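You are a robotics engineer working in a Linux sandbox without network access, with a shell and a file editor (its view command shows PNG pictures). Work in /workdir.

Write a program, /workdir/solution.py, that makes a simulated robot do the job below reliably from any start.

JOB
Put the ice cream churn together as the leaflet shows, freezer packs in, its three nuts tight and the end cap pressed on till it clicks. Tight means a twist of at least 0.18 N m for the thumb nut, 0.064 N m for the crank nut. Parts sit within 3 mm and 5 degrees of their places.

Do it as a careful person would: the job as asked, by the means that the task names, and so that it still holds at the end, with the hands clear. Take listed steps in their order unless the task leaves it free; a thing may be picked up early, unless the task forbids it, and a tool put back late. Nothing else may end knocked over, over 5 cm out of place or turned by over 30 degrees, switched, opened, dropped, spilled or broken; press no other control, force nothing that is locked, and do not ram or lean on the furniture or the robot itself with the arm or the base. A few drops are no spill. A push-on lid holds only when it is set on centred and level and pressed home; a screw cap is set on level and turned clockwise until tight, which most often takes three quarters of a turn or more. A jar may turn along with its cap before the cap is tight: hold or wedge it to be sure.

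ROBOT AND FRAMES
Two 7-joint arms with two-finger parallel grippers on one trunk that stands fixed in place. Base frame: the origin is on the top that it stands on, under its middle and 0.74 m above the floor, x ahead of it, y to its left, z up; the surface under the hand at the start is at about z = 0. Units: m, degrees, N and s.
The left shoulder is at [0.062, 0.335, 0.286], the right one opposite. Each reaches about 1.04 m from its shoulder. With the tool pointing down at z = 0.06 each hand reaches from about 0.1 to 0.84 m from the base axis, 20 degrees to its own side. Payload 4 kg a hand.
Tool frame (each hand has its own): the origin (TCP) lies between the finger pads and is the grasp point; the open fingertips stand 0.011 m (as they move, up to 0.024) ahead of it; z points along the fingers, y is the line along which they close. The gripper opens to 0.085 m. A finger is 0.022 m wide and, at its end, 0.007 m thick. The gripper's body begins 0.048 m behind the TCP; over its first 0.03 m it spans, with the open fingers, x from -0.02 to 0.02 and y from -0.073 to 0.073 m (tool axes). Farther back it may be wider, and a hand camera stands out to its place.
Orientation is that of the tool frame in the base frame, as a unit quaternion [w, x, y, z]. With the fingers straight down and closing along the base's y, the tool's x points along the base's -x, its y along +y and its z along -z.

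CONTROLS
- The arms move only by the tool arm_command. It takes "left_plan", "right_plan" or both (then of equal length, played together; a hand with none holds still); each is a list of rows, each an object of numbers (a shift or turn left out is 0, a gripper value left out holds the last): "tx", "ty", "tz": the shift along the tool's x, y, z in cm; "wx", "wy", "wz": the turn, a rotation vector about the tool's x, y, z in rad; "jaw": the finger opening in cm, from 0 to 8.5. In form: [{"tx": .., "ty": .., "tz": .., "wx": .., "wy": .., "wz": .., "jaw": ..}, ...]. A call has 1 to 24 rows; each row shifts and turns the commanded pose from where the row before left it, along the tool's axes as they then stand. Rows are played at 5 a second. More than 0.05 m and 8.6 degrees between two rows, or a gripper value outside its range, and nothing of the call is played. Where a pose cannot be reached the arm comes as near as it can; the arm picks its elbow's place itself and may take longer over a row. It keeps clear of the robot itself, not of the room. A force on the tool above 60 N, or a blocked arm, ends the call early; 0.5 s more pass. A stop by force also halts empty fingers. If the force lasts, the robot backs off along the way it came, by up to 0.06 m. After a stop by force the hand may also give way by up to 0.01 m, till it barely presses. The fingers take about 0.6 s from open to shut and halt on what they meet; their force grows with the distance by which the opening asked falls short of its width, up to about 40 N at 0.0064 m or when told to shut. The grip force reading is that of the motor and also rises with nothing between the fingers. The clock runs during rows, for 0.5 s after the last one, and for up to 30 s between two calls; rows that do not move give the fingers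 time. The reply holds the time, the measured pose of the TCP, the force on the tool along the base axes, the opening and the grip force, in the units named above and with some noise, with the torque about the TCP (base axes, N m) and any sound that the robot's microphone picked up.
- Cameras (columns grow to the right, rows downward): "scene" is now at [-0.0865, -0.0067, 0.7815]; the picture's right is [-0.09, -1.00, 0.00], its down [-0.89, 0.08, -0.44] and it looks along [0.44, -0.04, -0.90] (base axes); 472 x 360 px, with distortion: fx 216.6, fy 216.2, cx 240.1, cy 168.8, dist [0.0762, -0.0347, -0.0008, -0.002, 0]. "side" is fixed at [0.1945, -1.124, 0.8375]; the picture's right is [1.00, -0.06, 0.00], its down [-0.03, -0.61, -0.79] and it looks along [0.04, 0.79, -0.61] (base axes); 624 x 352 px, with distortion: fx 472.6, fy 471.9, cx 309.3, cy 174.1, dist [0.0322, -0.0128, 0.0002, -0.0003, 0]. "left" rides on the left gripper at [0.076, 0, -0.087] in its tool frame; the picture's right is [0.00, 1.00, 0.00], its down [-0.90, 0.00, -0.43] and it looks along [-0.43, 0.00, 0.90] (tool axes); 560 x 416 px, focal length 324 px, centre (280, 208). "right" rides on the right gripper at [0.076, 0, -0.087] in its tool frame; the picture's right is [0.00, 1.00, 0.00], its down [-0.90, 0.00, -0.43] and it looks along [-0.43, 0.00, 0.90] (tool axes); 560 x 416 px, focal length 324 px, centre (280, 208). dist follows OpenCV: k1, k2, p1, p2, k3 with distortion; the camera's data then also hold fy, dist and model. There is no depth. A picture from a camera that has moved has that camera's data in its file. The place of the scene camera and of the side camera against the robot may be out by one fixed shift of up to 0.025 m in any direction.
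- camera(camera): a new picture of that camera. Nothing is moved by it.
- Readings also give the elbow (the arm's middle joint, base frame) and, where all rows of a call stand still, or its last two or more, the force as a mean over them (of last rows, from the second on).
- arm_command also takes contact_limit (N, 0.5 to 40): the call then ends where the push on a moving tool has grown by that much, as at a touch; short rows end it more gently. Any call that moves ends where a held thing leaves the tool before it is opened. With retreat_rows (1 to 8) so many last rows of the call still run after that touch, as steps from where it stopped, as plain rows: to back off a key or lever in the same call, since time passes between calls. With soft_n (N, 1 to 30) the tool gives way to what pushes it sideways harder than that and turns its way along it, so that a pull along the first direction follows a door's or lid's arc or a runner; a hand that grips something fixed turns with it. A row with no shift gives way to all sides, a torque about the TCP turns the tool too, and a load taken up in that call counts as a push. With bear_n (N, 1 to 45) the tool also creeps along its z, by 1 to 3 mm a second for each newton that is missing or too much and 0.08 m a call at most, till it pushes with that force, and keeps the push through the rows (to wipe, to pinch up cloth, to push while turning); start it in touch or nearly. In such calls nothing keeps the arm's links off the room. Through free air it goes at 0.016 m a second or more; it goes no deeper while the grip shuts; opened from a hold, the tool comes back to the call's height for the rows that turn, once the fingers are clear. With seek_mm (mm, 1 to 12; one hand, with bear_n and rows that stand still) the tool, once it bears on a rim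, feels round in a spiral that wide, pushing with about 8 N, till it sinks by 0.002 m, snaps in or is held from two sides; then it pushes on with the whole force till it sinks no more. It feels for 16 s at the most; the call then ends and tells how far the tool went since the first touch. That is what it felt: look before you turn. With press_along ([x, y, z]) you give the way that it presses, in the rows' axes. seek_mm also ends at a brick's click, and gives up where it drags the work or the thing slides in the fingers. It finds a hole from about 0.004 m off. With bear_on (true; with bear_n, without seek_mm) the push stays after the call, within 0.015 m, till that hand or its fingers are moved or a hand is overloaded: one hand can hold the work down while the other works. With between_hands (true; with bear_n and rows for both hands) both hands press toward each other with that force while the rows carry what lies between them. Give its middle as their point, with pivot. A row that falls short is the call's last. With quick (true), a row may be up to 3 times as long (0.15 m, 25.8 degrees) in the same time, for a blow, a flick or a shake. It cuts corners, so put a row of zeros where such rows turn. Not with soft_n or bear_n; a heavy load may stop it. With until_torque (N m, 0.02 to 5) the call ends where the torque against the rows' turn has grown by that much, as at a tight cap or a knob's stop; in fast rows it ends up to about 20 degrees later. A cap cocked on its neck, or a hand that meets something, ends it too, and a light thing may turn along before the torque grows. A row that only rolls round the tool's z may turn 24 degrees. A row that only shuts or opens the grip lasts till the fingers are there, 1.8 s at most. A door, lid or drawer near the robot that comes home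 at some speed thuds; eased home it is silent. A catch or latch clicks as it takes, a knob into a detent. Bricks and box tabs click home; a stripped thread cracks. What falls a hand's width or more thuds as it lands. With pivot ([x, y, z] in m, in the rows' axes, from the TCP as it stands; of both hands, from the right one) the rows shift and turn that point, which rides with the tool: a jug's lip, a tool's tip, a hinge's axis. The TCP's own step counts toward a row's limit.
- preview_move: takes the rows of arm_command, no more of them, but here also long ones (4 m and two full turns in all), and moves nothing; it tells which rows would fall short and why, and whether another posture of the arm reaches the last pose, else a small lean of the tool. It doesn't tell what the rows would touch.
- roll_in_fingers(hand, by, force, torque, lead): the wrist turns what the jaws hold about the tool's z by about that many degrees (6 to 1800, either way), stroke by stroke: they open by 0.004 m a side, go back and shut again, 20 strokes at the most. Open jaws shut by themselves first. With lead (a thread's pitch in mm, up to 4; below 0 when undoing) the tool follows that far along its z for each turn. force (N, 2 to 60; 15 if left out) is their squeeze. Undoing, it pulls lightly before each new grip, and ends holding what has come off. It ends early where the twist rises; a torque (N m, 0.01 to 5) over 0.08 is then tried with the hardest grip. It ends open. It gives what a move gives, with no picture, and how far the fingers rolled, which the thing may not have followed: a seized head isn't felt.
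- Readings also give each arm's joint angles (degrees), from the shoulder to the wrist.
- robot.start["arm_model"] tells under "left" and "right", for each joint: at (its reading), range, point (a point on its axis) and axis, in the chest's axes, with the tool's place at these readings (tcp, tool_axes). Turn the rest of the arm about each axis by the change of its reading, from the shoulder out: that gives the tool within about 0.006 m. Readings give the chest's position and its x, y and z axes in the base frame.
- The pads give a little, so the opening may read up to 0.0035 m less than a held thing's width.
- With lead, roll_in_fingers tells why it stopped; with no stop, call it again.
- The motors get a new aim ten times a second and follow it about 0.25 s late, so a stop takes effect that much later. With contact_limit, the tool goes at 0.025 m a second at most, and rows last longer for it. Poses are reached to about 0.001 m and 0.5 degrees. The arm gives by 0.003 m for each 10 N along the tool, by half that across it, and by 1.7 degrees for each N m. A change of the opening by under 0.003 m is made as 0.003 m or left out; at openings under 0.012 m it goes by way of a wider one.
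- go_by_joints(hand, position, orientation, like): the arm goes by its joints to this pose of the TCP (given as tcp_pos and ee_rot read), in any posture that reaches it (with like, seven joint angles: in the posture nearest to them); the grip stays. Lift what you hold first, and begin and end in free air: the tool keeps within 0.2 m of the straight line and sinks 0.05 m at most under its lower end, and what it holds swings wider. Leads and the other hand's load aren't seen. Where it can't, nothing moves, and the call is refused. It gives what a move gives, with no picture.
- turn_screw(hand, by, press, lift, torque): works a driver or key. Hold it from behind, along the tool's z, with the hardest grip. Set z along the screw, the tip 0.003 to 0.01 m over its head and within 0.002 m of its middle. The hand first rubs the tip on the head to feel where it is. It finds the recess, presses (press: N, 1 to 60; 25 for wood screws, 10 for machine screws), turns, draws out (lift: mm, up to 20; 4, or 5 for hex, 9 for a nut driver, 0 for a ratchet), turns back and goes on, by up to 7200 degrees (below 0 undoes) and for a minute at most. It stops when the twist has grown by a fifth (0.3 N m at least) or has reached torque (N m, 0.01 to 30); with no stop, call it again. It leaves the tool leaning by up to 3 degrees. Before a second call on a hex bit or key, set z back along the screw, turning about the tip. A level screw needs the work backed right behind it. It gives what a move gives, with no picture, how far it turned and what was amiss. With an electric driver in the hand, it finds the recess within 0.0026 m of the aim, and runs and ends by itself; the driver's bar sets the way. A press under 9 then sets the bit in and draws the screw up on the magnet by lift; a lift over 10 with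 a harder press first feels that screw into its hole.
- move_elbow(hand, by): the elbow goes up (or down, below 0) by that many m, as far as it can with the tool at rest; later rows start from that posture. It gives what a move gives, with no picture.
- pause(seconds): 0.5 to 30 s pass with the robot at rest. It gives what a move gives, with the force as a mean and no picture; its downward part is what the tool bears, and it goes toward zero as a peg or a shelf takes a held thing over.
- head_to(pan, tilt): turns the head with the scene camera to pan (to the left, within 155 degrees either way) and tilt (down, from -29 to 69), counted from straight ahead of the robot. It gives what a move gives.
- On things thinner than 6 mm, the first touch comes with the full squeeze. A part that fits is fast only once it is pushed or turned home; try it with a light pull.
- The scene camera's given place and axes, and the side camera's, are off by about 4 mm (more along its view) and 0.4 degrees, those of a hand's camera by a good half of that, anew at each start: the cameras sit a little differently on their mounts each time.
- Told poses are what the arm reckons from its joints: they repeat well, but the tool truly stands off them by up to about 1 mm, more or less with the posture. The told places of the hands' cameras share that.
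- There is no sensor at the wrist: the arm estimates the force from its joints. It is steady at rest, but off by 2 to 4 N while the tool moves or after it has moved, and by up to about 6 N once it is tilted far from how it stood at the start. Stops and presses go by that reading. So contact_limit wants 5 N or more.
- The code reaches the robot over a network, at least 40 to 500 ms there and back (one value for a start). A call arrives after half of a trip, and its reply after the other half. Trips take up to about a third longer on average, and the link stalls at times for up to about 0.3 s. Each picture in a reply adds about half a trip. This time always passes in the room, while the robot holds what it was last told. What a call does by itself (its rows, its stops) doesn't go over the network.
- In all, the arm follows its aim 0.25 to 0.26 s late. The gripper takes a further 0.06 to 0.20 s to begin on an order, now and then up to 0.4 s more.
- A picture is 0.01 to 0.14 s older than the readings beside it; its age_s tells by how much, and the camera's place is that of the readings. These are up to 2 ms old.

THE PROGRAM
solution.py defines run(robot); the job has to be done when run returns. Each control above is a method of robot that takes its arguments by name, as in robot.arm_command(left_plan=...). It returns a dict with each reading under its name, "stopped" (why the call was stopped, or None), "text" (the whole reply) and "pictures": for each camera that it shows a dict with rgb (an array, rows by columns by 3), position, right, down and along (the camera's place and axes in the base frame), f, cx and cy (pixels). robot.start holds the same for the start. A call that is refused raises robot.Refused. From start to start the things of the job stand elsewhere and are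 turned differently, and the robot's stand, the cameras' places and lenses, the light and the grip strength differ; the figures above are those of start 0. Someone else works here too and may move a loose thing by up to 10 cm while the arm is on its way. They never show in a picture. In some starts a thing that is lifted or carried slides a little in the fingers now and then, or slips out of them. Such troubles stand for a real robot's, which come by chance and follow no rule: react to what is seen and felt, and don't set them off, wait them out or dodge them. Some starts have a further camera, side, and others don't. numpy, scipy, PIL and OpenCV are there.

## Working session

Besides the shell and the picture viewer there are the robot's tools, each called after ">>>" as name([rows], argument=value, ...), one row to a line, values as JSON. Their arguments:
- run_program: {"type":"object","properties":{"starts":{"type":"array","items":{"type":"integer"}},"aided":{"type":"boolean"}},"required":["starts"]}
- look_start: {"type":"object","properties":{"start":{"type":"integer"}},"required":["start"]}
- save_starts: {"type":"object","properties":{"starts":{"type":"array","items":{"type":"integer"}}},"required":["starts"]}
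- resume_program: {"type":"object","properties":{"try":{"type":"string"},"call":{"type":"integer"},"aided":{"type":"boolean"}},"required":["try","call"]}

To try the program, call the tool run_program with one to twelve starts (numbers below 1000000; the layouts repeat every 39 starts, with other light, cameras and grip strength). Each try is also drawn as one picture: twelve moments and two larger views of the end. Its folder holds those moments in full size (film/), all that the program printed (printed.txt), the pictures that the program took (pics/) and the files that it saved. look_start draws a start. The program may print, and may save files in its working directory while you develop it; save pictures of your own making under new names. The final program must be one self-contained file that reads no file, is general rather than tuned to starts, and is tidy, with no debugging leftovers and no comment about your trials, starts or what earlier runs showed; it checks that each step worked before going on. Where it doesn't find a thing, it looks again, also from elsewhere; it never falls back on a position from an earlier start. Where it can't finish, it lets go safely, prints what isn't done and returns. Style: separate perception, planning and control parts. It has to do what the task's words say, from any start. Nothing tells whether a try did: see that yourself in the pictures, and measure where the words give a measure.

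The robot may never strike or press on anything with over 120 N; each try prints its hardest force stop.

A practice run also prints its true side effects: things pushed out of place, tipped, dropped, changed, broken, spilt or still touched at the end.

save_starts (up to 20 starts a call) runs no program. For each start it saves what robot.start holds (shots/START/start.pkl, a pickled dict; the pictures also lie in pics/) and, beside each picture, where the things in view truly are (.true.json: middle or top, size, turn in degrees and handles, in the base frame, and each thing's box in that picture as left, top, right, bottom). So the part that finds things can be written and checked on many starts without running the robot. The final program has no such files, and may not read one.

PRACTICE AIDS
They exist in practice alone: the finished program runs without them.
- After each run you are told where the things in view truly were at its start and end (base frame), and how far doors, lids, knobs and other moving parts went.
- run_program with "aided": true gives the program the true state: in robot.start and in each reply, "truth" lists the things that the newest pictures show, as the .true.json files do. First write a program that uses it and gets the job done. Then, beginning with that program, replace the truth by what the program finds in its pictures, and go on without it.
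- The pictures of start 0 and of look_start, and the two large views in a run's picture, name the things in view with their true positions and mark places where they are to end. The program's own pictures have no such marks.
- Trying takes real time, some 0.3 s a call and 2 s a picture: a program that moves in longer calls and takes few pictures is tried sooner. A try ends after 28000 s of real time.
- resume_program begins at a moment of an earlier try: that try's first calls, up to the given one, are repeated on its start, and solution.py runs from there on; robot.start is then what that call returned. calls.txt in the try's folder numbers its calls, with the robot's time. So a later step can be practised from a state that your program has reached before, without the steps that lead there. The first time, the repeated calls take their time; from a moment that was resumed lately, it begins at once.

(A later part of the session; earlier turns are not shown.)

View /workdir/tmp/m.png

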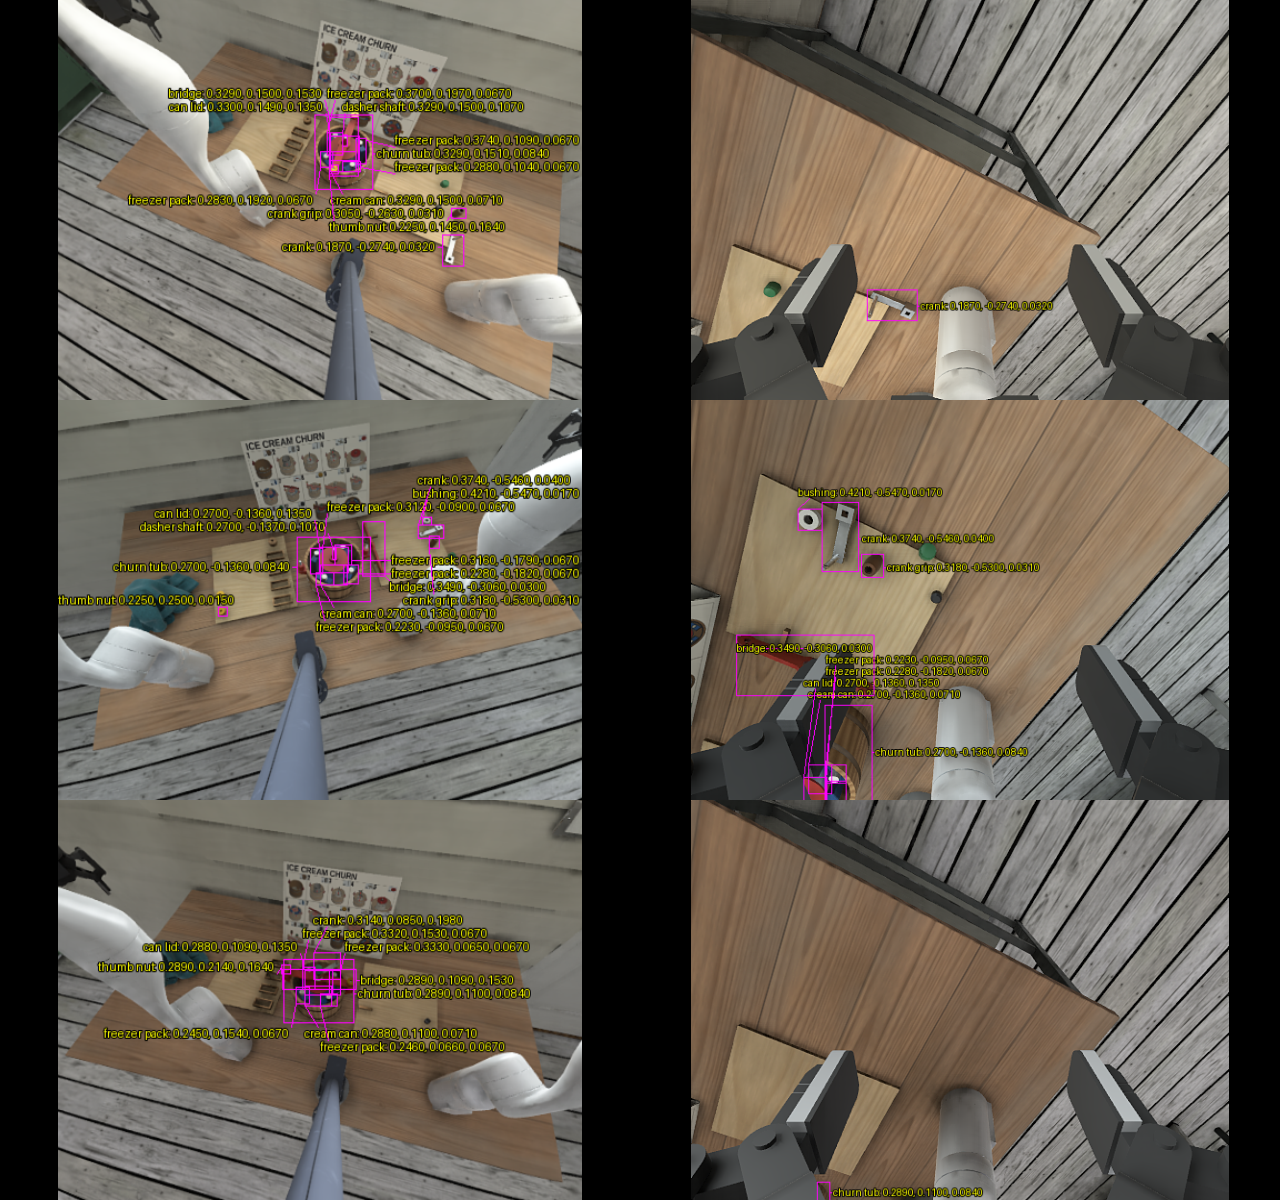

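```bash
cd /workdir; cat src/55_space.py src/60_grasp.py
```

```text
# ======================================================================================
# Planning: room for a hand, its load and its arm
# ======================================================================================

class Solid:
    """A union of convex bodies whose distance from points can be told."""

    FAR = 0.03

    def __init__(self, hulls):
        planes = [np.unique(ConvexHull(hull).equations.round(5), axis=0) for hull in hulls]
        self.starts = np.cumsum([0] + [len(group) for group in planes[:-1]])
        self.planes = np.concatenate(planes).astype(np.float32)
        self.corners = np.concatenate(hulls)
        self.low, self.high = self.corners.min(0) - self.FAR, self.corners.max(0) + self.FAR

    def distance(self, pose, points):
        local = apply(inverse(pose), points).astype(np.float32)
        local = local[((local > self.low) & (local < self.high)).all(1)]
        heights = self.planes[:, :3] @ local.T + self.planes[:, 3:]
        return float(np.maximum.reduceat(heights, self.starts).min(initial=self.FAR))


@lru_cache(maxsize=None)
def hand_solid(millimetres):
    return Solid(hand_hulls(millimetres * MM))


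@lru_cache(maxsize=None)
def part_solid(kind):
    return Solid([kind.shape.corners])


def scattered(hull, count=400):
    """Points on the surface of a convex body."""
    faces = hull[ConvexHull(hull).simplices]
    weights = np.random.default_rng(0).dirichlet((1, 1, 1), count)
    return np.r_[hull, np.einsum("nk,nkj->nj", weights, faces[np.arange(count) % len(faces)])]


class Space:
    """The things round an arm as points, dense near a focus, and the floor under them.

    The robot keeps a gripper at least BERTH away from the other arm's shoulder.
    """

    BERTH = 0.135

    def __init__(self, scene, things, fixtures, shoulder, focus=None):
        self.scene, self.wall, self.shoulder = scene, scene.wall, shoulder
        groups = [*fixtures, *map(scattered, scene.clutter)]
        for thing in things:
            groups.append(apply(thing.pose, thing.kind.shape.coarse))
            if focus is not None:
                fine = apply(thing.pose, thing.kind.shape.fine)
                groups.append(fine[np.linalg.norm(fine - focus, axis=1) < 0.09])
        points = np.concatenate(groups)
        self.points = points[points[:, 2] > (BOARD + 1) * MM]
        self.tall = self.points[self.points[:, 2] > 0.2]
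        if focus is not None:
            self.points = self.points[np.linalg.norm(self.points - focus, axis=1) < 0.5]

    def floor_room(self, solid, pose):
        corners = apply(pose, solid.corners)
        corners = corners[corners[:, 2] < corners[:, 2].min() + BOARD * MM]
        around = 3 * MM * np.array([(1, 0, 0), (-1, 0, 0), (0, 1, 0), (0, -1, 0)])
        return (corners[:, 2] - self.scene.floor(corners + around[:, None])).min()

    def wall_room(self, solid, pose):
        return self.wall - (solid.corners @ pose[0, :3]).max() - pose[0, 3]

    def hand_room(self, tool, opening):
        hand = hand_solid(round(opening / MM))
        berth = np.linalg.norm(apply(tool, -0.06 * UP) - self.shoulder) - self.BERTH
        return min(hand.distance(tool, self.points), self.wall_room(hand, tool), berth)

    def arm_room(self, kinematics, joints):
        """Distance of the upper arm's outer part and of the forearm from the tall things."""
        elbow, wrist, _ = kinematics.forward(joints)
        rooms = []
        for a, b in ((0.6 * kinematics.shoulder + 0.4 * elbow, elbow), (elbow, wrist)):
            along = np.clip((self.tall - a) @ (b - a) / ((b - a) @ (b - a)), 0, 1)
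            rooms.append(np.linalg.norm(self.tall - a - along[:, None] * (b - a), axis=1).min())
        return min(*rooms, self.wall - max(wrist[0], elbow[0])) - LINK_RADIUS

    def room(self, kinematics, joints, opening, load):
        """The least room of the hand, the arm and a load (kind, pose in the tool frame)."""
        tool = kinematics.forward(joints)[2]
        rooms = [self.hand_room(tool, opening), 4 * self.arm_room(kinematics, joints),
                 self.floor_room(hand_solid(round(opening / MM)), tool)]
        if load:
            solid, pose = part_solid(load[0]), tool @ load[1]
            rooms += [solid.distance(pose, self.points), self.floor_room(solid, pose),
                      self.wall_room(solid, pose)]
        return min(rooms)

    def passable(self, kinematics, path, opening, load, room):
        """Whether a path keeps some room; with none asked for, it may lead out of a tight spot."""
        need = room or -np.inf
        for joints in path:
            here = self.room(kinematics, joints, opening, load)
            if here < need:
                return False
            need = room or min(max(need, here - 1.5 * MM), 2 * MM)
        return True


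def joint_path(start, end):
    turns = abs(end - start)
    return np.linspace(start, end, int(turns[:6].max() / 3 + turns[6] / 12) + 2)


def hops(kinematics, start, end):
    """A move of the joints, cut up so that the tool keeps near a straight line in each piece."""
    path = np.array([kinematics.forward(joints)[2][:3, 3] for joints in np.linspace(start, end, 9)])
    line = np.linspace(path[0], path[-1], 9)
    if np.linalg.norm(path - line, axis=1).max() < 0.13 and \
            path[:, 2].min() > line[:, 2].min() - 0.035:
        return [end]
    middle = (start + end) / 2
    return hops(kinematics, start, middle) + hops(kinematics, middle, end)


class Router:
    """Finds ways for an arm: straight up, across by the joints and straight down again."""

    TOP = 0.5

    def __init__(self, space, kinematics, opening, load):
        self.space, self.kinematics, self.opening, self.load = space, kinematics, opening, load

    def is_free(self, a, b, room):
        return self.space.passable(self.kinematics, joint_path(a, b), self.opening, self.load, room)

    def rises(self, joints, least=0.0, most=TOP):
        """Postures on the hand's way straight up, as (height, joints), between two rises."""
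        tool = self.kinematics.forward(joints)[2]
        room = min(self.space.hand_room(tool, self.opening), 0.003) - 0.002
        found = [(tool[2, 3], joints)]
        for rise in np.arange(0.03, min(self.TOP - tool[2, 3], most), 0.03):
            above = self.kinematics.solve(raised(tool, rise), found[-1][1])
            if above is None or abs(above - found[-1][1]).max() > 60 or self.space.hand_room(
                    raised(tool, rise), self.opening) < room:
                break
            found.append((tool[2, 3] + rise, above))
        return found[min(round(least / 0.03), len(found) - 1):]

    def across(self, starts, ends, room):
        """The lowest free move between two columns of postures, or None."""
        tried = set()
        for height in sorted(height for height, _ in starts + ends):
            pair = tuple(max(sum(z <= height for z, _ in column) - 1, 0)
                         for column in (starts, ends))
            stops = [starts[pair[0]][1], ends[pair[1]][1]]
            if pair not in tried and self.is_free(*stops, room):
                return stops
            tried.add(pair)
        return None

    def climb(self, column, room):
        """A free move from a column of postures to one high above the table, or None."""
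        foot = self.kinematics.shoulder * [1, 1, 0]
        angle = bearing(self.kinematics.forward(column[0][1])[2][:3, 3] - foot)
        for (_, low), aside, reach in itertools.product(column, (0, 30, -30), (0.33, 0.45)):
            place = foot + reach * heading_vector(angle + aside) + 0.42 * UP
            high = self.kinematics.solve(shift(*place) @ pointing(angle + aside))
            if high is not None and self.is_free(low, high := np.r_[high[:6], low[6]], room):
                return [low, high]
        return None

    def route(self, joints, target, least, most):
        """The posture to rise to and those to swing through toward a target, or None.

        A small load that only goes a short way needs less room, and so stays nearer the table.
        """
        end = self.kinematics.solve(target)
        if end is None or self.space.hand_room(target, self.opening) < 0:
            return None
        starts, ends = self.rises(joints, least, most), self.rises(end, least)
        nimble = self.load is not None and self.load[0].shape.radius < 0.03 and gap(
            self.kinematics.forward(joints)[2], target) < 0.25
        for room in (0.02, 0.008, 0.002, 0)[int(nimble):]:
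            stops = self.across(starts, ends, room)
            if not stops and (out := self.climb(starts, room)) and (back := self.climb(ends, room)):
                stops = out + back[::-1] if self.is_free(out[1], back[1], room) else None
            if stops:
                return stops[0], [hop for a, b in zip(stops, stops[1:])
                                  for hop in hops(self.kinematics, a, b)]
        return None


# ======================================================================================
# Planning: where to grip a part and how to bring it to its place
# ======================================================================================

PITCHES = tuple(side * pitch for pitch in (0, 10, 20, 30, 38, 45, 52, 60, 75, 90, 105, 120, 128,
                                           135, 142, 150, 165, 180) for side in (1, -1))[1:-1]
STANDOFF = 0.07


@lru_cache(maxsize=None)
def grasp_pose(hold, azimuth, pitch):
    """The tool in a part's frame, set so that the pads' lowest corner is at the hold's depth.

    With a pitch beyond 90 degrees the hand comes from the part's lower end.
    """
    side, point = 1 if pitch >= 0 else -1, np.array(hold.point) * MM
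    if abs(pitch) > 90:
        over = nudge(np.r_[0, 0, 0, np.pi * heading_vector(azimuth)])
        return shift(*point) @ over @ shift(*-point) @ grasp_pose(hold, azimuth, pitch - 180 * side)
    corner = shift(-side * 11 * MM, 0, fingertip(hold.width * MM))
    aside = -side * (11 - abs(pitch) * 19 / 90) * heading_vector(azimuth + 90)
    point = point + (aside - hold.depth * UP) * MM
    return shift(*point) @ pointing(azimuth + 90, pitch) @ inverse(corner)


def squared(thing):
    """A thing's pose, with the y of a round one made level."""
    if thing.kind.turns or tilt_of(thing.pose) < 1:
        return thing.pose
    return thing.pose @ turn("z", bearing(thing.pose[2, :2]))


def crowding(room):
    return (max(0.012 - room, 0) / 0.004) ** 2


def cheapest(options):
    return min(filter(None, options), key=lambda option: option.cost, default=None)


@dataclass
class Pick:
    """A way for an arm to grip a part that lies at a pose or, without a hold, to push it."""

    arm: object
    hold: Hold
    pitch: float
    part: np.ndarray
    tool: np.ndarray
    opening: float = 0.0
    cost: float = 0.0

    @property
    def in_hand(self):
        return inverse(self.tool) @ self.part

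    @property
    def final(self):
        return self.hold.slant is not None and abs(self.pitch) <= self.hold.slant

    @property
    def bite(self):
        """How far the pads reach past the point of the hold: downward, and along the fingers."""
        corners = np.array([(x * 11 * MM, 0, fingertip(self.hold.width * MM)) for x in (1, -1)])
        beyond = apply(self.tool, corners) - apply(self.part, np.array(self.hold.point) * MM)
        return np.array([-beyond[:, 2].min(), beyond[0] @ self.tool[:3, 2]])

    @property
    def standoff(self):
        return self.tool @ shift(z=-STANDOFF)


@dataclass
class Goals:
    """Poses to which a part may be brought from rise above; final if they are in the churn.

    The hand has to be free to roll by each of the rolls there. Where the fingers would meet the
    table first, the part may be let fall by up to fall.
    """

    poses: list
    rise: float = 0.05
    final: bool = False
    rolls: tuple = (0,)
    fall: float = 0.0


@dataclass
class Transfer:
    """A pick of a thing and the pose, one of some goals, to which it brings the thing."""

    thing: Thing
    pick: Pick
    goals: Goals
    goal: np.ndarray
    cost: float


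@dataclass
class Seat:
    """The place of a part on the one that carries it; heights are in mm above that place.

    The part meets the first thing at entry, is clear of the churn at clear and is let go at drop.
    yaws are the turns about z that fit, aside is how far the hand stands back to see the seat
    and twist is the torque to which a nut is tightened.
    """

    kind: Kind
    carrier: Kind
    offset: np.ndarray
    entry: float
    clear: float
    yaws: tuple = tuple(range(0, 360, 15))
    drop: float = 0.0
    aside: float = 0.0
    twist: float = 0.0
    parent: Thing = None
    arms: tuple = ()

    @property
    def pose(self):
        return self.parent.pose @ metres(self.offset)

    @property
    def fastened(self):
        return bool(self.twist) or self.kind is CAP

    @property
    def goals(self):
        return Goals([self.pose @ shift(z=self.drop * MM) @ turn("z", yaw) for yaw in self.yaws],
                     (self.clear - self.drop) * MM, True,
                     (0, 45, -45, 90, -90) if self.twist else (0,))

    def nearest(self, pose):
        """The place of release that takes the least turn from a pose of the part."""
        goals = self.goals.poses
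        if self.kind.turns:
            return max(goals, key=lambda goal: goal[:3, 0] @ pose[:3, 0])
        upright = swing(pose[:3, 2], goals[0][:3, 2]) @ pose
        return make_pose(upright[:3, :3], goals[0][:3, 3])

    def place(self, pose):
        """Where a part comes to rest that is let go in about a pose."""
        return self.nearest(pose) @ shift(z=-self.drop * MM)

    def height(self, pose):
        return pose[2, 3] - self.pose[2, 3]


class Planner:
    """Chooses arms, grasps and routes in a scene."""

    GOOD = 12

    def __init__(self, scene, arms):
        self.scene, self.arms, self.failures = scene, arms, []

    def other(self, arm):
        return self.arms[arm is self.arms[0]]

    def avoid(self, arm, tool):
        """Make a pose that did not work dearer for an arm."""
        self.failures.append((arm, tool))

    def space(self, arm, focus=None, without=(), posture=None, extra=()):
        """What surrounds an arm, with the other one parked or in a given posture."""
        other = self.other(arm)
        hulls = other.hulls(other.parking_joints if posture is None else posture)
        fixtures = [*MAST, scattered(MAST[1]), arm.hulls()[0], *hulls[:3], *extra,
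                    *(scattered(hull, 40) for hull in hulls[3:])]
        things = [thing for thing in self.scene.things if thing not in without]
        return Space(self.scene, things, fixtures, other.kinematics.shoulder, focus)

    def route(self, arm, target, least=0.0, most=Router.TOP):
        """A way for an arm that rises by least at both ends, and by most at its start."""
        space = self.space(arm, posture=self.other(arm).joints)
< truncated lines 370-428 >
...ool) for hand in (shut, wide)), 0)
        pick.tool = raised(pick.tool, lift)
        if (pick.bite < [2 * MM, 0.5 * MM]).any():
            return False
        way = [pick.tool @ shift(z=-back) for back in (0, 0.02, 0.045, STANDOFF)]
        options = []
        for extra in (14, 8):
            opening = (hold.width + extra) * MM
            room = min(space.hand_room(pose, opening) for pose in [*way, raised(pick.tool, 0.04)])
            options.append((crowding(room) + (extra < 10), room, opening))
            if room > 0.008:
                break
        crowd, room, pick.opening = min(options)
        lean = min(abs(pick.pitch), 90) / 12 + (slope / 40) ** 2
        pick.cost = cost + crowd + min(lift / (2.5 * MM), 3) + lean
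        return room > 1.5 * MM and hand_solid(round(hold.width + 8)).distance(pick.tool, own) > 0

    def best_goal(self, arm, space, in_hand, width, goals):
        """The cheapest of the goals for a held part, as (cost, pose), or None."""
        options = []
        for index, goal in enumerate(goals.poses):
            tool = goal @ inverse(in_hand)
            if tilt_of(tool) > 115:
                cost = self.reach_cost(arm, space, [tool, raised(tool, goals.rise)])
                if cost is not None:
                    roll = abs(arm.kinematics.solve(tool)[6]) + max(goals.rolls)
                    flat_view = goals.final * max(120 - tilt_of(tool @ arm.camera.mount), 0)
                    options.append((cost + max(roll - 160, 0) / 10 + flat_view / 2, index, tool))
        best, opening = None, width + 7 * MM
        for cost, index, tool in sorted(options):
            if best and cost > best[0]:
                break
            fall = max(0.5 * MM - space.floor_room(hand_solid(round(width / MM)), tool), 0)
            if fall > goals.fall:
                continue
            tool = raised(tool, fall)
            low = min(space.hand_room(tool @ turn("z", roll), opening) for roll in goals.rolls)
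            high = min(space.hand_room(raised(tool, up), opening) for up in (0.008, 0.025, 0.05))
            cost += crowding(high) / 2 + fall / MM
            if min(low, high) > 1.2 * MM and (not best or cost < best[0]):
                best = cost, raised(goals.poses[index], fall)
        return best

    def _best_transfer(self, thing, picks, goals):
        focus = apply(goals.poses[0], np.array(thing.kind.holds[0].point) * MM)
        spaces = {arm: self.space(arm, focus, [thing]) for arm in self.arms}
        best = None
        for pick in picks:
            if best and pick.cost > best.cost - 1:
                break
            found = self.best_goal(pick.arm, spaces[pick.arm], pick.in_hand, pick.hold.width * MM,
                                   goals)
            if found and (not best or pick.cost + found[0] < best.cost):
                best = Transfer(thing, pick, goals, found[1], pick.cost + found[0])
        return best

    def finishers(self, seat):
        """The arms that could fit a part into its seat."""
        hold = seat.kind.holds[0]
        focus = apply(seat.pose, np.array(hold.point) * MM)
        grasps = [inverse(grasp_pose(hold, hold.azimuths[0], pitch))
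                  for pitch in PITCHES if abs(pitch) <= hold.slant]
        spaces = {arm: self.space(arm, focus) for arm in seat.arms or self.arms}
        return tuple(arm for arm, space in spaces.items() if any(
            self.best_goal(arm, space, grasp, hold.width * MM, seat.goals) for grasp in grasps))

    def direct(self, thing, seat):
        """The best transfer of a thing straight to its seat, or None."""
        return self._best_transfer(thing, self.picks(thing, seat.arms, True), seat.goals)

    def free_spots(self, thing, givers, takers):
        """Level places with room for a thing, in easy reach of a giving and of a taking arm."""
        scene, radius = self.scene, thing.kind.shape.radius
        points = self.space(self.arms[0], without=[thing]).points
        tree = cKDTree(points[points[:, 2] < 0.2, :2])
        spots = []
        for x, y in itertools.product(np.arange(0.13, 0.56, 0.02), np.arange(-0.7, 0.71, 0.02)):
            spot = np.array([x, y, 0])
            room = tree.query(spot[:2])[0] - radius
            if room > 0.025 and scene.on_table(spot, radius + 0.05) and scene.is_level(
                    spot, radius + 0.015):
                strain = sum(min(max(abs(np.hypot(*(spot - arm.kinematics.shoulder)[:2]) - 0.46)
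                                     - 0.16, 0) for arm in arms) for arms in (givers, takers))
                cost = 40 * max(0.09 - room, 0) + 2 * np.linalg.norm(spot - thing.middle)
                cost += not scene.on_table(spot, 0.14)
                spots.append((cost + 30 * strain, spot + scene.floor(spot) * UP))
        kept = []
        for _, spot in sorted(spots, key=lambda spot: spot[0]):
            if all(np.linalg.norm(spot - other) > 0.06 for other in kept):
                kept.append(spot)
        return kept[:14]

    @staticmethod
    def goals_at(kind, spot, rest, yaws=range(0, 360, 20), fall=6 * MM):
        """The poses of a part that rests on a spot; a symmetric one may lie either side up."""
        rests = [rest] + [rest @ turn("z", 180)] * bool(kind.turns != 1 and tilt_of(rest) > 1)
        poses = [centred(kind.shape, turn("z", yaw) @ rest, spot) for rest in rests for yaw in yaws]
        return Goals([set_on(kind.shape, pose, spot[2]) for pose in poses], fall=fall)

    def _afterwards(self, transfer, plan, seat):
        """What a plan gives for a thing once it has been transferred."""
        thing = transfer.thing
        before, thing.pose = thing.pose, self.scene.settle(thing.kind.shape, transfer.goal)
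        onward = plan(thing, seat)
        thing.pose = before
        return onward

    def stand_up(self, thing, seat):
        """A transfer to a spot on the table from which a thing can go to its seat, or None."""
        picks = [pick for pick in self.picks(thing, self.arms, False) if abs(pick.pitch) < 65]
        if not picks or thing.kind is SHAFT:
            return None
        options = []
        for spot in self.free_spots(thing, {pick.arm for pick in picks}, seat.arms):
            transfer = self._best_transfer(thing, picks, self.goals_at(thing.kind, spot, np.eye(4)))
            if transfer and (onward := self._afterwards(transfer, self.direct, seat)):
                transfer.cost += onward.cost
                options.append(transfer)
                if len(options) > 2 or transfer.cost < picks[0].cost + 7:
                    break
        return cheapest(options)

    def lay_down(self, thing, seat):
        """A transfer that lays a thing where it can be taken up better, or None."""
        picks = self.picks(thing, self.arms, False)
        if not picks:
            return None
        rest, axis = ON_END, thing.pose[:3, 2]
        if abs(axis[2]) < 0.98:
            rest = swing(axis, unit(axis * [1, 1, 0])) @ make_pose(squared(thing)[:3, :3], 0)
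        plan = self.direct if thing.kind is SHAFT else self.stand_up
        for spot in self.free_spots(thing, {pick.arm for pick in picks}, self.arms)[:5]:
            options = [self._best_transfer(thing, picks, self.goals_at(
                thing.kind, spot, rest, (yaw, yaw + 20, yaw + 40))) for yaw in range(0, 360, 60)]
            for transfer in sorted(filter(None, options), key=lambda option: option.cost):
                if self._afterwards(transfer, plan, seat):
                    return transfer
        return None

    def slides(self, thing):
        """Shifts along the table that are open to a thing, toward most room and broadside first."""
        solid, body = part_solid(thing.kind), apply(thing.pose, thing.kind.shape.coarse)
        points = self.space(self.arms[0], thing.middle, [thing]).points
        tree, column = cKDTree(points), thing.middle + np.outer((0.02, 0.06, 0.11), UP)

        def overlap(slide):
            return max(-solid.distance(shift(*slide) @ thing.pose, points),
                       (self.scene.floor(body + slide) - body[:, 2]).max(), 0)

        options, allowed = [], overlap(np.zeros(3)) + 1.5 * MM
        for way in map(heading_vector, range(0, 360, 15)):
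            free = itertools.takewhile(
                lambda slide: overlap(slide) < allowed and self.scene.on_table(
                    thing.middle + slide, 0.03), np.outer(np.arange(5, 61, 5) * MM, way))
            for slide in list(free)[3::4]:
                room = np.minimum(tree.query(column + slide)[0], 0.09).sum()
                options.append((np.ptp(body @ way) / 2 - room, slide))
        return [slide for _, slide in sorted(options, key=lambda option: option[0])]

    def pusher(self, arm, thing, slide):
        """The cheapest way for an arm to set its shut fingers behind a thing that is to slide."""
        space, shut, way = self.space(arm, thing.middle, [thing]), hand_solid(0), unit(slide)
        own, picks = apply(thing.pose, thing.kind.shape.coarse), []
        centre = apply(thing.pose, thing.kind.shape.centre)
        for heading, pitch in itertools.product(range(0, 360, 30), (0, 20, -20, 40, -40)):
            tool = shift(*centre) @ pointing(bearing(way) + heading, pitch) @ shift(z=-fingertip(0))
            while shut.distance(tool, own) < 5 * MM:
                tool = shift(*-2 * MM * way) @ tool
            path = [shift(*share * slide) @ tool for share in np.linspace(0, 1, 5)]
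            lift = max(2 * MM - min(space.floor_room(shut, pose) for pose in path), 0)
            path = [raised(pose, lift) @ shift(z=-back)
                    for back in (0, 0.03, STANDOFF) for pose in path]
            cost = self.reach_cost(arm, space, path[::2])
            room = cost is not None and min(space.hand_room(pose, 0) for pose in path)
            if room > 2 * MM and centre[2] + lift < own[:, 2].max() - 2 * MM:
                cost += crowding(room) + abs(pitch) / 12 - tool[:3, 0] @ way
                picks.append(Pick(arm, None, pitch, thing.pose, path[0], cost=cost))
        return cheapest(picks)

    def push(self, thing):
        """A transfer that pushes a thing out of a tight spot or off its edge, or None."""
        for slide in self.slides(thing)[:24]:
            if pick := cheapest(self.pusher(arm, thing, slide) for arm in self.arms):
                goal = shift(*slide) @ thing.pose
                return Transfer(thing, pick, Goals([goal]), goal, pick.cost)
        return None

    def _choose(self, things, seat):
        direct = cheapest(self.direct(thing, seat) for thing in things)
        if direct and direct.cost < self.GOOD:
            return direct
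        return (cheapest([direct, *(self.stand_up(thing, seat) for thing in things)])
                or cheapest(self.lay_down(thing, seat) for thing in things))

    def _has_routes(self, transfer):
        """Whether the arm can get to all ends of a transfer; one that is shut in is avoided."""
        pick, arm = transfer.pick, transfer.pick.arm
        empty = Router(self.space(arm), arm.kinematics, pick.opening, None)
        laden = Router(self.space(arm, without=[transfer.thing]), arm.kinematics,
                       pick.hold.width * MM, (transfer.thing.kind, pick.in_hand))
        goal = transfer.goal @ inverse(pick.in_hand)
        for router, tool, start in ((empty, pick.tool, pick.standoff),
                                    (laden, pick.tool, pick.tool),
                                    (laden, goal, raised(goal, transfer.goals.rise))):
            joints = arm.kinematics.solve(start)
            if joints is None or not router.climb(router.rises(joints), 0.002):
                self.avoid(arm, tool)
                return False
        return True

    def transfer(self, things, seat):
        """The next move for one of some things: to the seat or else to a better spot; or None."""
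        for _ in range(8):
            transfer = self._choose(things, seat)
            if transfer is None:
                break
            if self._has_routes(transfer):
                return transfer
        return cheapest(map(self.push, things))

    def spot_for_load(self, arm):
        """A pose on the table in which an arm can leave what it holds, or None."""
        load = arm.load
        thing = Thing(load.thing.kind, arm.part)
        rests = [np.eye(4)] * (thing.kind is not SHAFT) + [ON_SIDE, ON_END, ON_SIDE.T, ON_END.T]
        as_held = make_pose((OVER @ load.in_hand)[:3, :3], 0)
        ways = [*itertools.product((2 * MM, 7 * MM, 20 * MM), rests), (20 * MM, as_held)]
        for (fall, rest), spot in itertools.product(ways, self.free_spots(thing, [arm], [arm])[:6]):
            goals = self.goals_at(thing.kind, spot, rest, fall=fall)
            if found := self.best_goal(arm, self.space(arm, spot), load.in_hand,
                                       load.hold.width * MM, goals):
                return found[1]
        return None

    def steadying(self, turner, crank):
        """How the other arm can hold the grip of a crank at a pose while one arm turns its nut."""
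        holder, hold = self.other(turner), GRIP.holds[0]
        heading = bearing(crank[:3, 3] - turner.kinematics.shoulder)
        turning = shift(*crank[:3, 3] + 0.035 * UP) @ pointing(heading)
        strain = self.reach_cost(turner, self.space(turner), [turning, raised(turning, 0.08)])
        if strain is None:
            return None
        posture = turner.kinematics.solve(turning)
        hand = thinned(np.concatenate([scattered(hull, 60) for hull in hand_hulls(0.04)]), 0.015)
        swept = np.concatenate([apply(turning @ turn("z", roll), hand)
                                for roll in range(0, 360, 12)])
        grip = crank @ metres(CRANK_PIN @ shift(z=8))
        space = self.space(holder, grip[:3, 3], self.scene.all_of(CRANK, GRIP), posture,
                           [thinned(np.r_[swept, swept + 0.03 * UP], 0.008)])
        picks = []
        for offset, slope, side in itertools.product(range(-45, 46, 15), (55, 65, 75, 85), (1, -1)):
            tool = grip @ grasp_pose(hold, offset + 90 * side, slope * side)
            pick = Pick(holder, hold, slope * side, grip, tool, (hold.width + 14) * MM)
            way = [tool, pick.standoff, raised(pick.standoff, 0.06)]
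            cost = self.reach_cost(holder, space, way)
            room = cost is not None and min(space.hand_room(pose, pick.opening) for pose in way[:2])
            if room > 0.008:
                pick.cost = strain + cost + crowding(room / 2) + (offset / 30) ** 2
                picks.append(pick)
        return cheapest(picks)

    def crank_costs(self, hub, yaws):
        """For turns of a crank about its hub, the cost of holding it while its nut is tightened."""
        holds = [cheapest(self.steadying(arm, hub @ turn("z", yaw)) for arm in self.arms)
                 for yaw in yaws]
        return {yaw: hold.cost if hold else np.inf for yaw, hold in zip(yaws, holds)}
```

```bash
cd /workdir; for r in 197 199 203 229 215; do echo "--- $r"; grep -B7 -A4 'missed its grip' runs/032_start$r/log.txt | cut -c1-190; done; echo; awk '/^== step 5/{p=1} /^== step 6/{p=0} p' runs/032_start209/log.txt | cut -c1-190
```

```text
--- 197
    refit v18 shaft [0.2 -0.3 -0.0][0.0 -0.0 -0.2] sup 0.758 205
  measure v18 shaft [-0.1 0.0 -0.9][-0.0 0.0 0.2] sup 0.761 168
== step 3 paddle call 65 t 154 real 338 rss 210
  plan left [237.8 -310.1 22.0] pitch 0 hold 0 cost 0.76 final 0.4s
  update v19 paddle True [2.7 0.8 0.0][-0.0 -0.0 0.1] tilt 0.00024 score 0.691
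  update v20 paddle True [-0.2 0.2 0.0][0.0 0.0 0.0] tilt 4.53e-05 score 0.747
  plan left [240.3 -309.1 22.0] pitch 0 hold 0 cost 0.764 final 0.2s
  TROUBLE 78 v20 the left hand missed its grip
  close left w 31.9
  update v21 paddle True [36.9 -42.7 -0.0][-0.0 -0.0 -2.6] tilt 0.000221 score 0.849
== step 3 paddle call 79 t 177 real 360 rss 210
  plan right [482.0 -305.7 22.0] pitch 0 hold 0 cost 1.54 final 0.4s
--- 199
    refit v21 can [-0.0 0.2 0.0][0.0 0.0 0.0] sup 0.81 401
    refit v21 shaft [0.2 0.9 0.0][-0.0 0.0 -0.4] sup 0.691 169
  measure v21 paddle [0.0 -0.0 -0.3][0.3 -0.4 3.5] sup 0.628 195
== step 4 paddle call 86 t 188 real 362 rss 208
  plan right [433.3 -325.9 22.0] pitch 0 hold 0 cost 1.58 final 0.4s
  update v22 paddle True [0.3 0.3 -0.0][-0.0 -0.0 0.1] tilt 0.000222 score 0.7
  plan right [433.6 -325.6 22.0] pitch 0 hold 0 cost 0.713 final 0.2s
  TROUBLE 98 v22 the right hand missed its grip
  close right w 32
  update v23 paddle True [-39.9 -17.2 -0.0][0.0 0.0 -1.8] tilt 0.000189 score 0.685
== step 4 paddle call 99 t 213 real 386 rss 208
  plan right [393.7 -342.8 22.0] pitch 0 hold 0 cost 0.834 final 0.4s
--- 203
    refit v18 shaft [0.3 0.7 0.0][0.0 -0.0 1.3] sup 0.838 175
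  measure v18 shaft [0.4 0.6 0.1][0.0 -0.1 0.3] sup 0.844 172
== step 3 paddle call 64 t 154 real 337 rss 208
  plan left [227.4 -290.0 22.0] pitch 0 hold 0 cost 0.736 final 0.4s
  update v19 paddle True [1.2 -1.5 0.0][-0.0 -0.0 0.2] tilt 0.00052 score 0.75
  update v20 paddle True [0.2 -0.2 0.0][0.0 0.0 -0.1] tilt 0.000163 score 0.788
  plan left [228.8 -291.7 22.0] pitch 0 hold 0 cost 0.729 final 0.2s
  TROUBLE 77 v20 the left hand missed its grip
  close left w 31.8
  update v21 paddle True [4.1 -29.9 -0.0][0.0 0.0 -3.5] tilt 0.000125 score 0.805
  update v22 paddle True [-0.0 -0.1 0.0][0.0 0.0 0.0] tilt 5.41e-05 score 0.806
== step 3 paddle call 81 t 181 real 364 rss 209
--- 229
    refit v18 shaft [0.1 0.1 -0.0][0.0 -0.0 2.1] sup 0.749 167
  measure v18 shaft [0.6 0.3 -0.6][0.0 -0.3 0.2] sup 0.758 169
== step 3 paddle call 64 t 171 real 364 rss 207
  plan left [241.0 -309.4 22.0] pitch 0 hold 0 cost 0.749 final 0.5s
  update v19 paddle True [-0.5 -0.4 0.0][-0.0 -0.0 -0.2] tilt 0.000212 score 0.702
  plan left [240.5 -309.8 22.0] pitch 0 hold 0 cost 0.744 final 0.2s
  # 71 arm_ l {'contact_limit': 7} F [-0.4 -0.4 1.8]  stopped in row 5 (left hand): the force on the tool changed by as much as was asked; the commanded pose now lies on the row's line, as f
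  TROUBLE 72 v19 the left hand missed its grip
  close left w 32.3
  update v20 paddle True [23.2 20.0 -0.0][-0.0 0.0 -1.2] tilt 0.000244 score 0.724
== step 3 paddle call 73 t 190 real 384 rss 207
  plan left [263.7 -289.8 22.0] pitch 0 hold 0 cost 0.761 final 0.5s
--- 215
    refit v53 shaft [0.0 0.0 0.0][0.0 0.0 0.0] sup 0 0
    refit v53 bridge [0.0 -0.6 0.0][-0.0 -0.0 -0.2] sup 0.852 137
  measure v53 thumb nut [0.1 0.7 -0.6][-0.2 0.4 0.0] sup 0.809 104
== step 13 thumb nut call 283 t 803 real 1446 rss 248
  plan right [262.1 355.9 15.0] pitch -10 hold 0 cost 2.9 to [370.0 320.0 8.0] tilt 0 1.1s
  update v54 thumb nut True [0.2 0.6 -0.0][-0.0 -0.0 -0.0] tilt 0.000101 score 0.904
  plan right [262.3 356.5 15.0] pitch -10 hold 0 cost 2.28 to [370.0 320.0 8.0] tilt 0 1.1s
  TROUBLE 291 v54 the right hand missed its grip
  close right w 39.9
  update v55 thumb nut True [-19.3 -93.9 0.0][0.0 -0.0 -140.3] tilt 7.07e-05 score 0.911
== step 13 thumb nut call 292 t 822 real 1465 rss 249
  plan right [243.0 262.7 15.0] pitch 0 hold 0 cost 0.464 final 0.2s

== step 5 paddle call 108 t 234 real 445 rss 206
  plan left [184.0 -355.7 22.0] pitch 20 hold 0 cost 3.73 final 0.2s
  update v26 paddle True [-0.7 0.1 0.0][0.0 -0.0 0.2] tilt 0.000297 score 0.857
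  plan left [183.4 -355.6 22.0] pitch 20 hold 0 cost 3.78 final 0.2s
  # 114 arm_ l {'contact_limit': 7} F [0.9 0.8 1.0]  left hand out of reach, approached as far as the arm can: row 8 (row 8: the arm would meet the robot's body; short by 0.005 m and 0.0 deg
  TROUBLE 116 v26 the left hand missed its grip
  close left w 32.6
  update v27 paddle True [0.2 0.1 0.0][0.0 0.0 0.1] tilt 0.000229 score 0.863
== step 5 paddle call 117 t 252 real 461 rss 206
  plan left [183.6 -355.5 22.0] pitch -20 hold 0 cost 5.5 final 0.2s
  update v28 paddle True [-0.7 -1.0 -0.0][0.0 -0.0 -0.4] tilt 0.000271 score 0.745
  plan left [182.8 -356.5 22.0] pitch -20 hold 0 cost 5.75 final 0.2s
  # 121 arm_ l {'contact_limit': 7} F [0.6 1.1 0.9]  left hand out of reach, approached as far as the arm can: row 9 (row 9: the arm would meet the robot's body; short by 0.005 m and 0.0 deg
  TROUBLE 123 v28 the left hand missed its grip
  close left w 32.6
  update v29 paddle True [0.2 0.0 0.0][-0.0 0.0 0.1] tilt 0.000207 score 0.741
== step 5 paddle call 124 t 272 real 478 rss 206
  plan left [183.0 -356.5 22.0] pitch 20 hold 0 cost 11.2 final 0.2s
  update v30 paddle True [0.6 0.9 -0.0][-0.0 0.0 0.1] tilt 6.73e-05 score 0.87
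  plan left [183.6 -355.6 22.0] pitch 20 hold 0 cost 10.7 final 0.2s
  # 128 arm_ l {'contact_limit': 7} F [1.0 0.5 1.1]  left hand out of reach, approached as far as the arm can: row 9 (row 9: the arm would meet the robot's body; short by 0.005 m and 0.0 deg
  # 129 arm_ l {'contact_limit': 7} F [1.0 0.5 1.2]  left hand out of reach, approached as far as the arm can: row 1 (row 1: the arm would meet the robot's body; short by 0.003 m and 0.0 deg
  TROUBLE 130 v30 the left hand missed its grip
  close left w 32.6
  update v31 paddle True [-0.1 0.1 -0.0][0.0 -0.0 -0.0] tilt 0.000354 score 0.875
== step 5 paddle call 131 t 289 real 493 rss 206
  plan right [183.5 -355.5 22.0] pitch -30 hold 0 cost 6.05 to [310.0 -520.0 0.0] tilt 0 0.5s
  update v32 paddle True [-0.0 -0.3 -0.0][-0.0 -0.0 -0.1] tilt 0.000163 score 0.601
  plan right [183.4 -355.8 22.0] pitch -30 hold 0 cost 5.17 to [310.0 -520.0 0.0] tilt 0 0.5s
  close right w 18.1
  grip 140 w 18.1 [0.0 0.2 -0.2][-0.3 -0.1 -0.5]
  inhand v33 [-0.2 0.0 1.0][0.0 3.3 0.1] sup 0.705 408
  # 144 arm_ r {'contact_limit': 7} F [-0.2 0.4 0.3]  stopped in row 6 (right hand): the held thing left the tool; the commanded pose is now the measured one
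  TROUBLE 144 v33 the paddle slipped out of the fingers
  found v37 paddle [311.2 -521.7 14.0] tilt 1.68e-05 0.838
== step 5 paddle call 154 t 333 real 537 rss 207
  plan right [311.2 -521.7 14.0] pitch 0 hold 0 cost 1.28 final 0.2s
  update v38 paddle True [-0.3 -0.0 0.0][-0.0 -0.0 -0.0] tilt 0.000209 score 0.709
  plan right [310.9 -521.8 14.0] pitch 0 hold 0 cost 1.04 final 0.2s
  TROUBLE 163 v38 the right hand missed its grip
  close right w 31.8
  update v39 paddle True [-47.1 -67.4 0.0][0.0 -0.0 -1.1] tilt 0.000366 score 0.705
== step 5 paddle call 164 t 349 real 551 rss 207
  plan right [263.8 -589.2 14.0] pitch 0 hold 0 cost 1.06 final 0.2s
  update v40 paddle True [0.2 -0.1 -0.0][-0.0 0.0 0.1] tilt 0.000244 score 0.749
  plan right [264.0 -589.3 14.0] pitch 0 hold 0 cost 1.06 final 0.2s
  close right w 18.1
  grip 170 w 18.1 [0.3 0.0 -0.5][0.2 -0.1 0.1]
  inhand v41 [-0.1 -0.0 0.4][0.0 1.5 0.0] sup 0.706 393
    refit v41 tub [-0.4 -0.1 -0.0][-0.0 0.0 -0.2] sup 0.758 481
    refit v41 can [0.1 0.1 0.0][-0.0 0.0 -0.0] sup 0.922 320
    refit v41 shaft [-0.1 -0.2 0.0][0.0 0.0 1.5] sup 0.762 90
  lower True short 0.0639 [-0.5 0.0 0.1][0.4 -0.3 0.0]
    refit v42 tub [-0.3 0.3 -0.0][0.0 -0.0 0.1] sup 0.755 478
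    refit v42 can [-0.2 -0.2 0.0][-0.0 0.0 -0.0] sup 0.873 363
    refit v42 shaft [-0.4 -0.5 0.0][0.0 0.0 0.2] sup 0.772 139
  measure v42 paddle [0.4 0.2 0.3][0.1 -0.5 -0.1] sup 0.765 257
```

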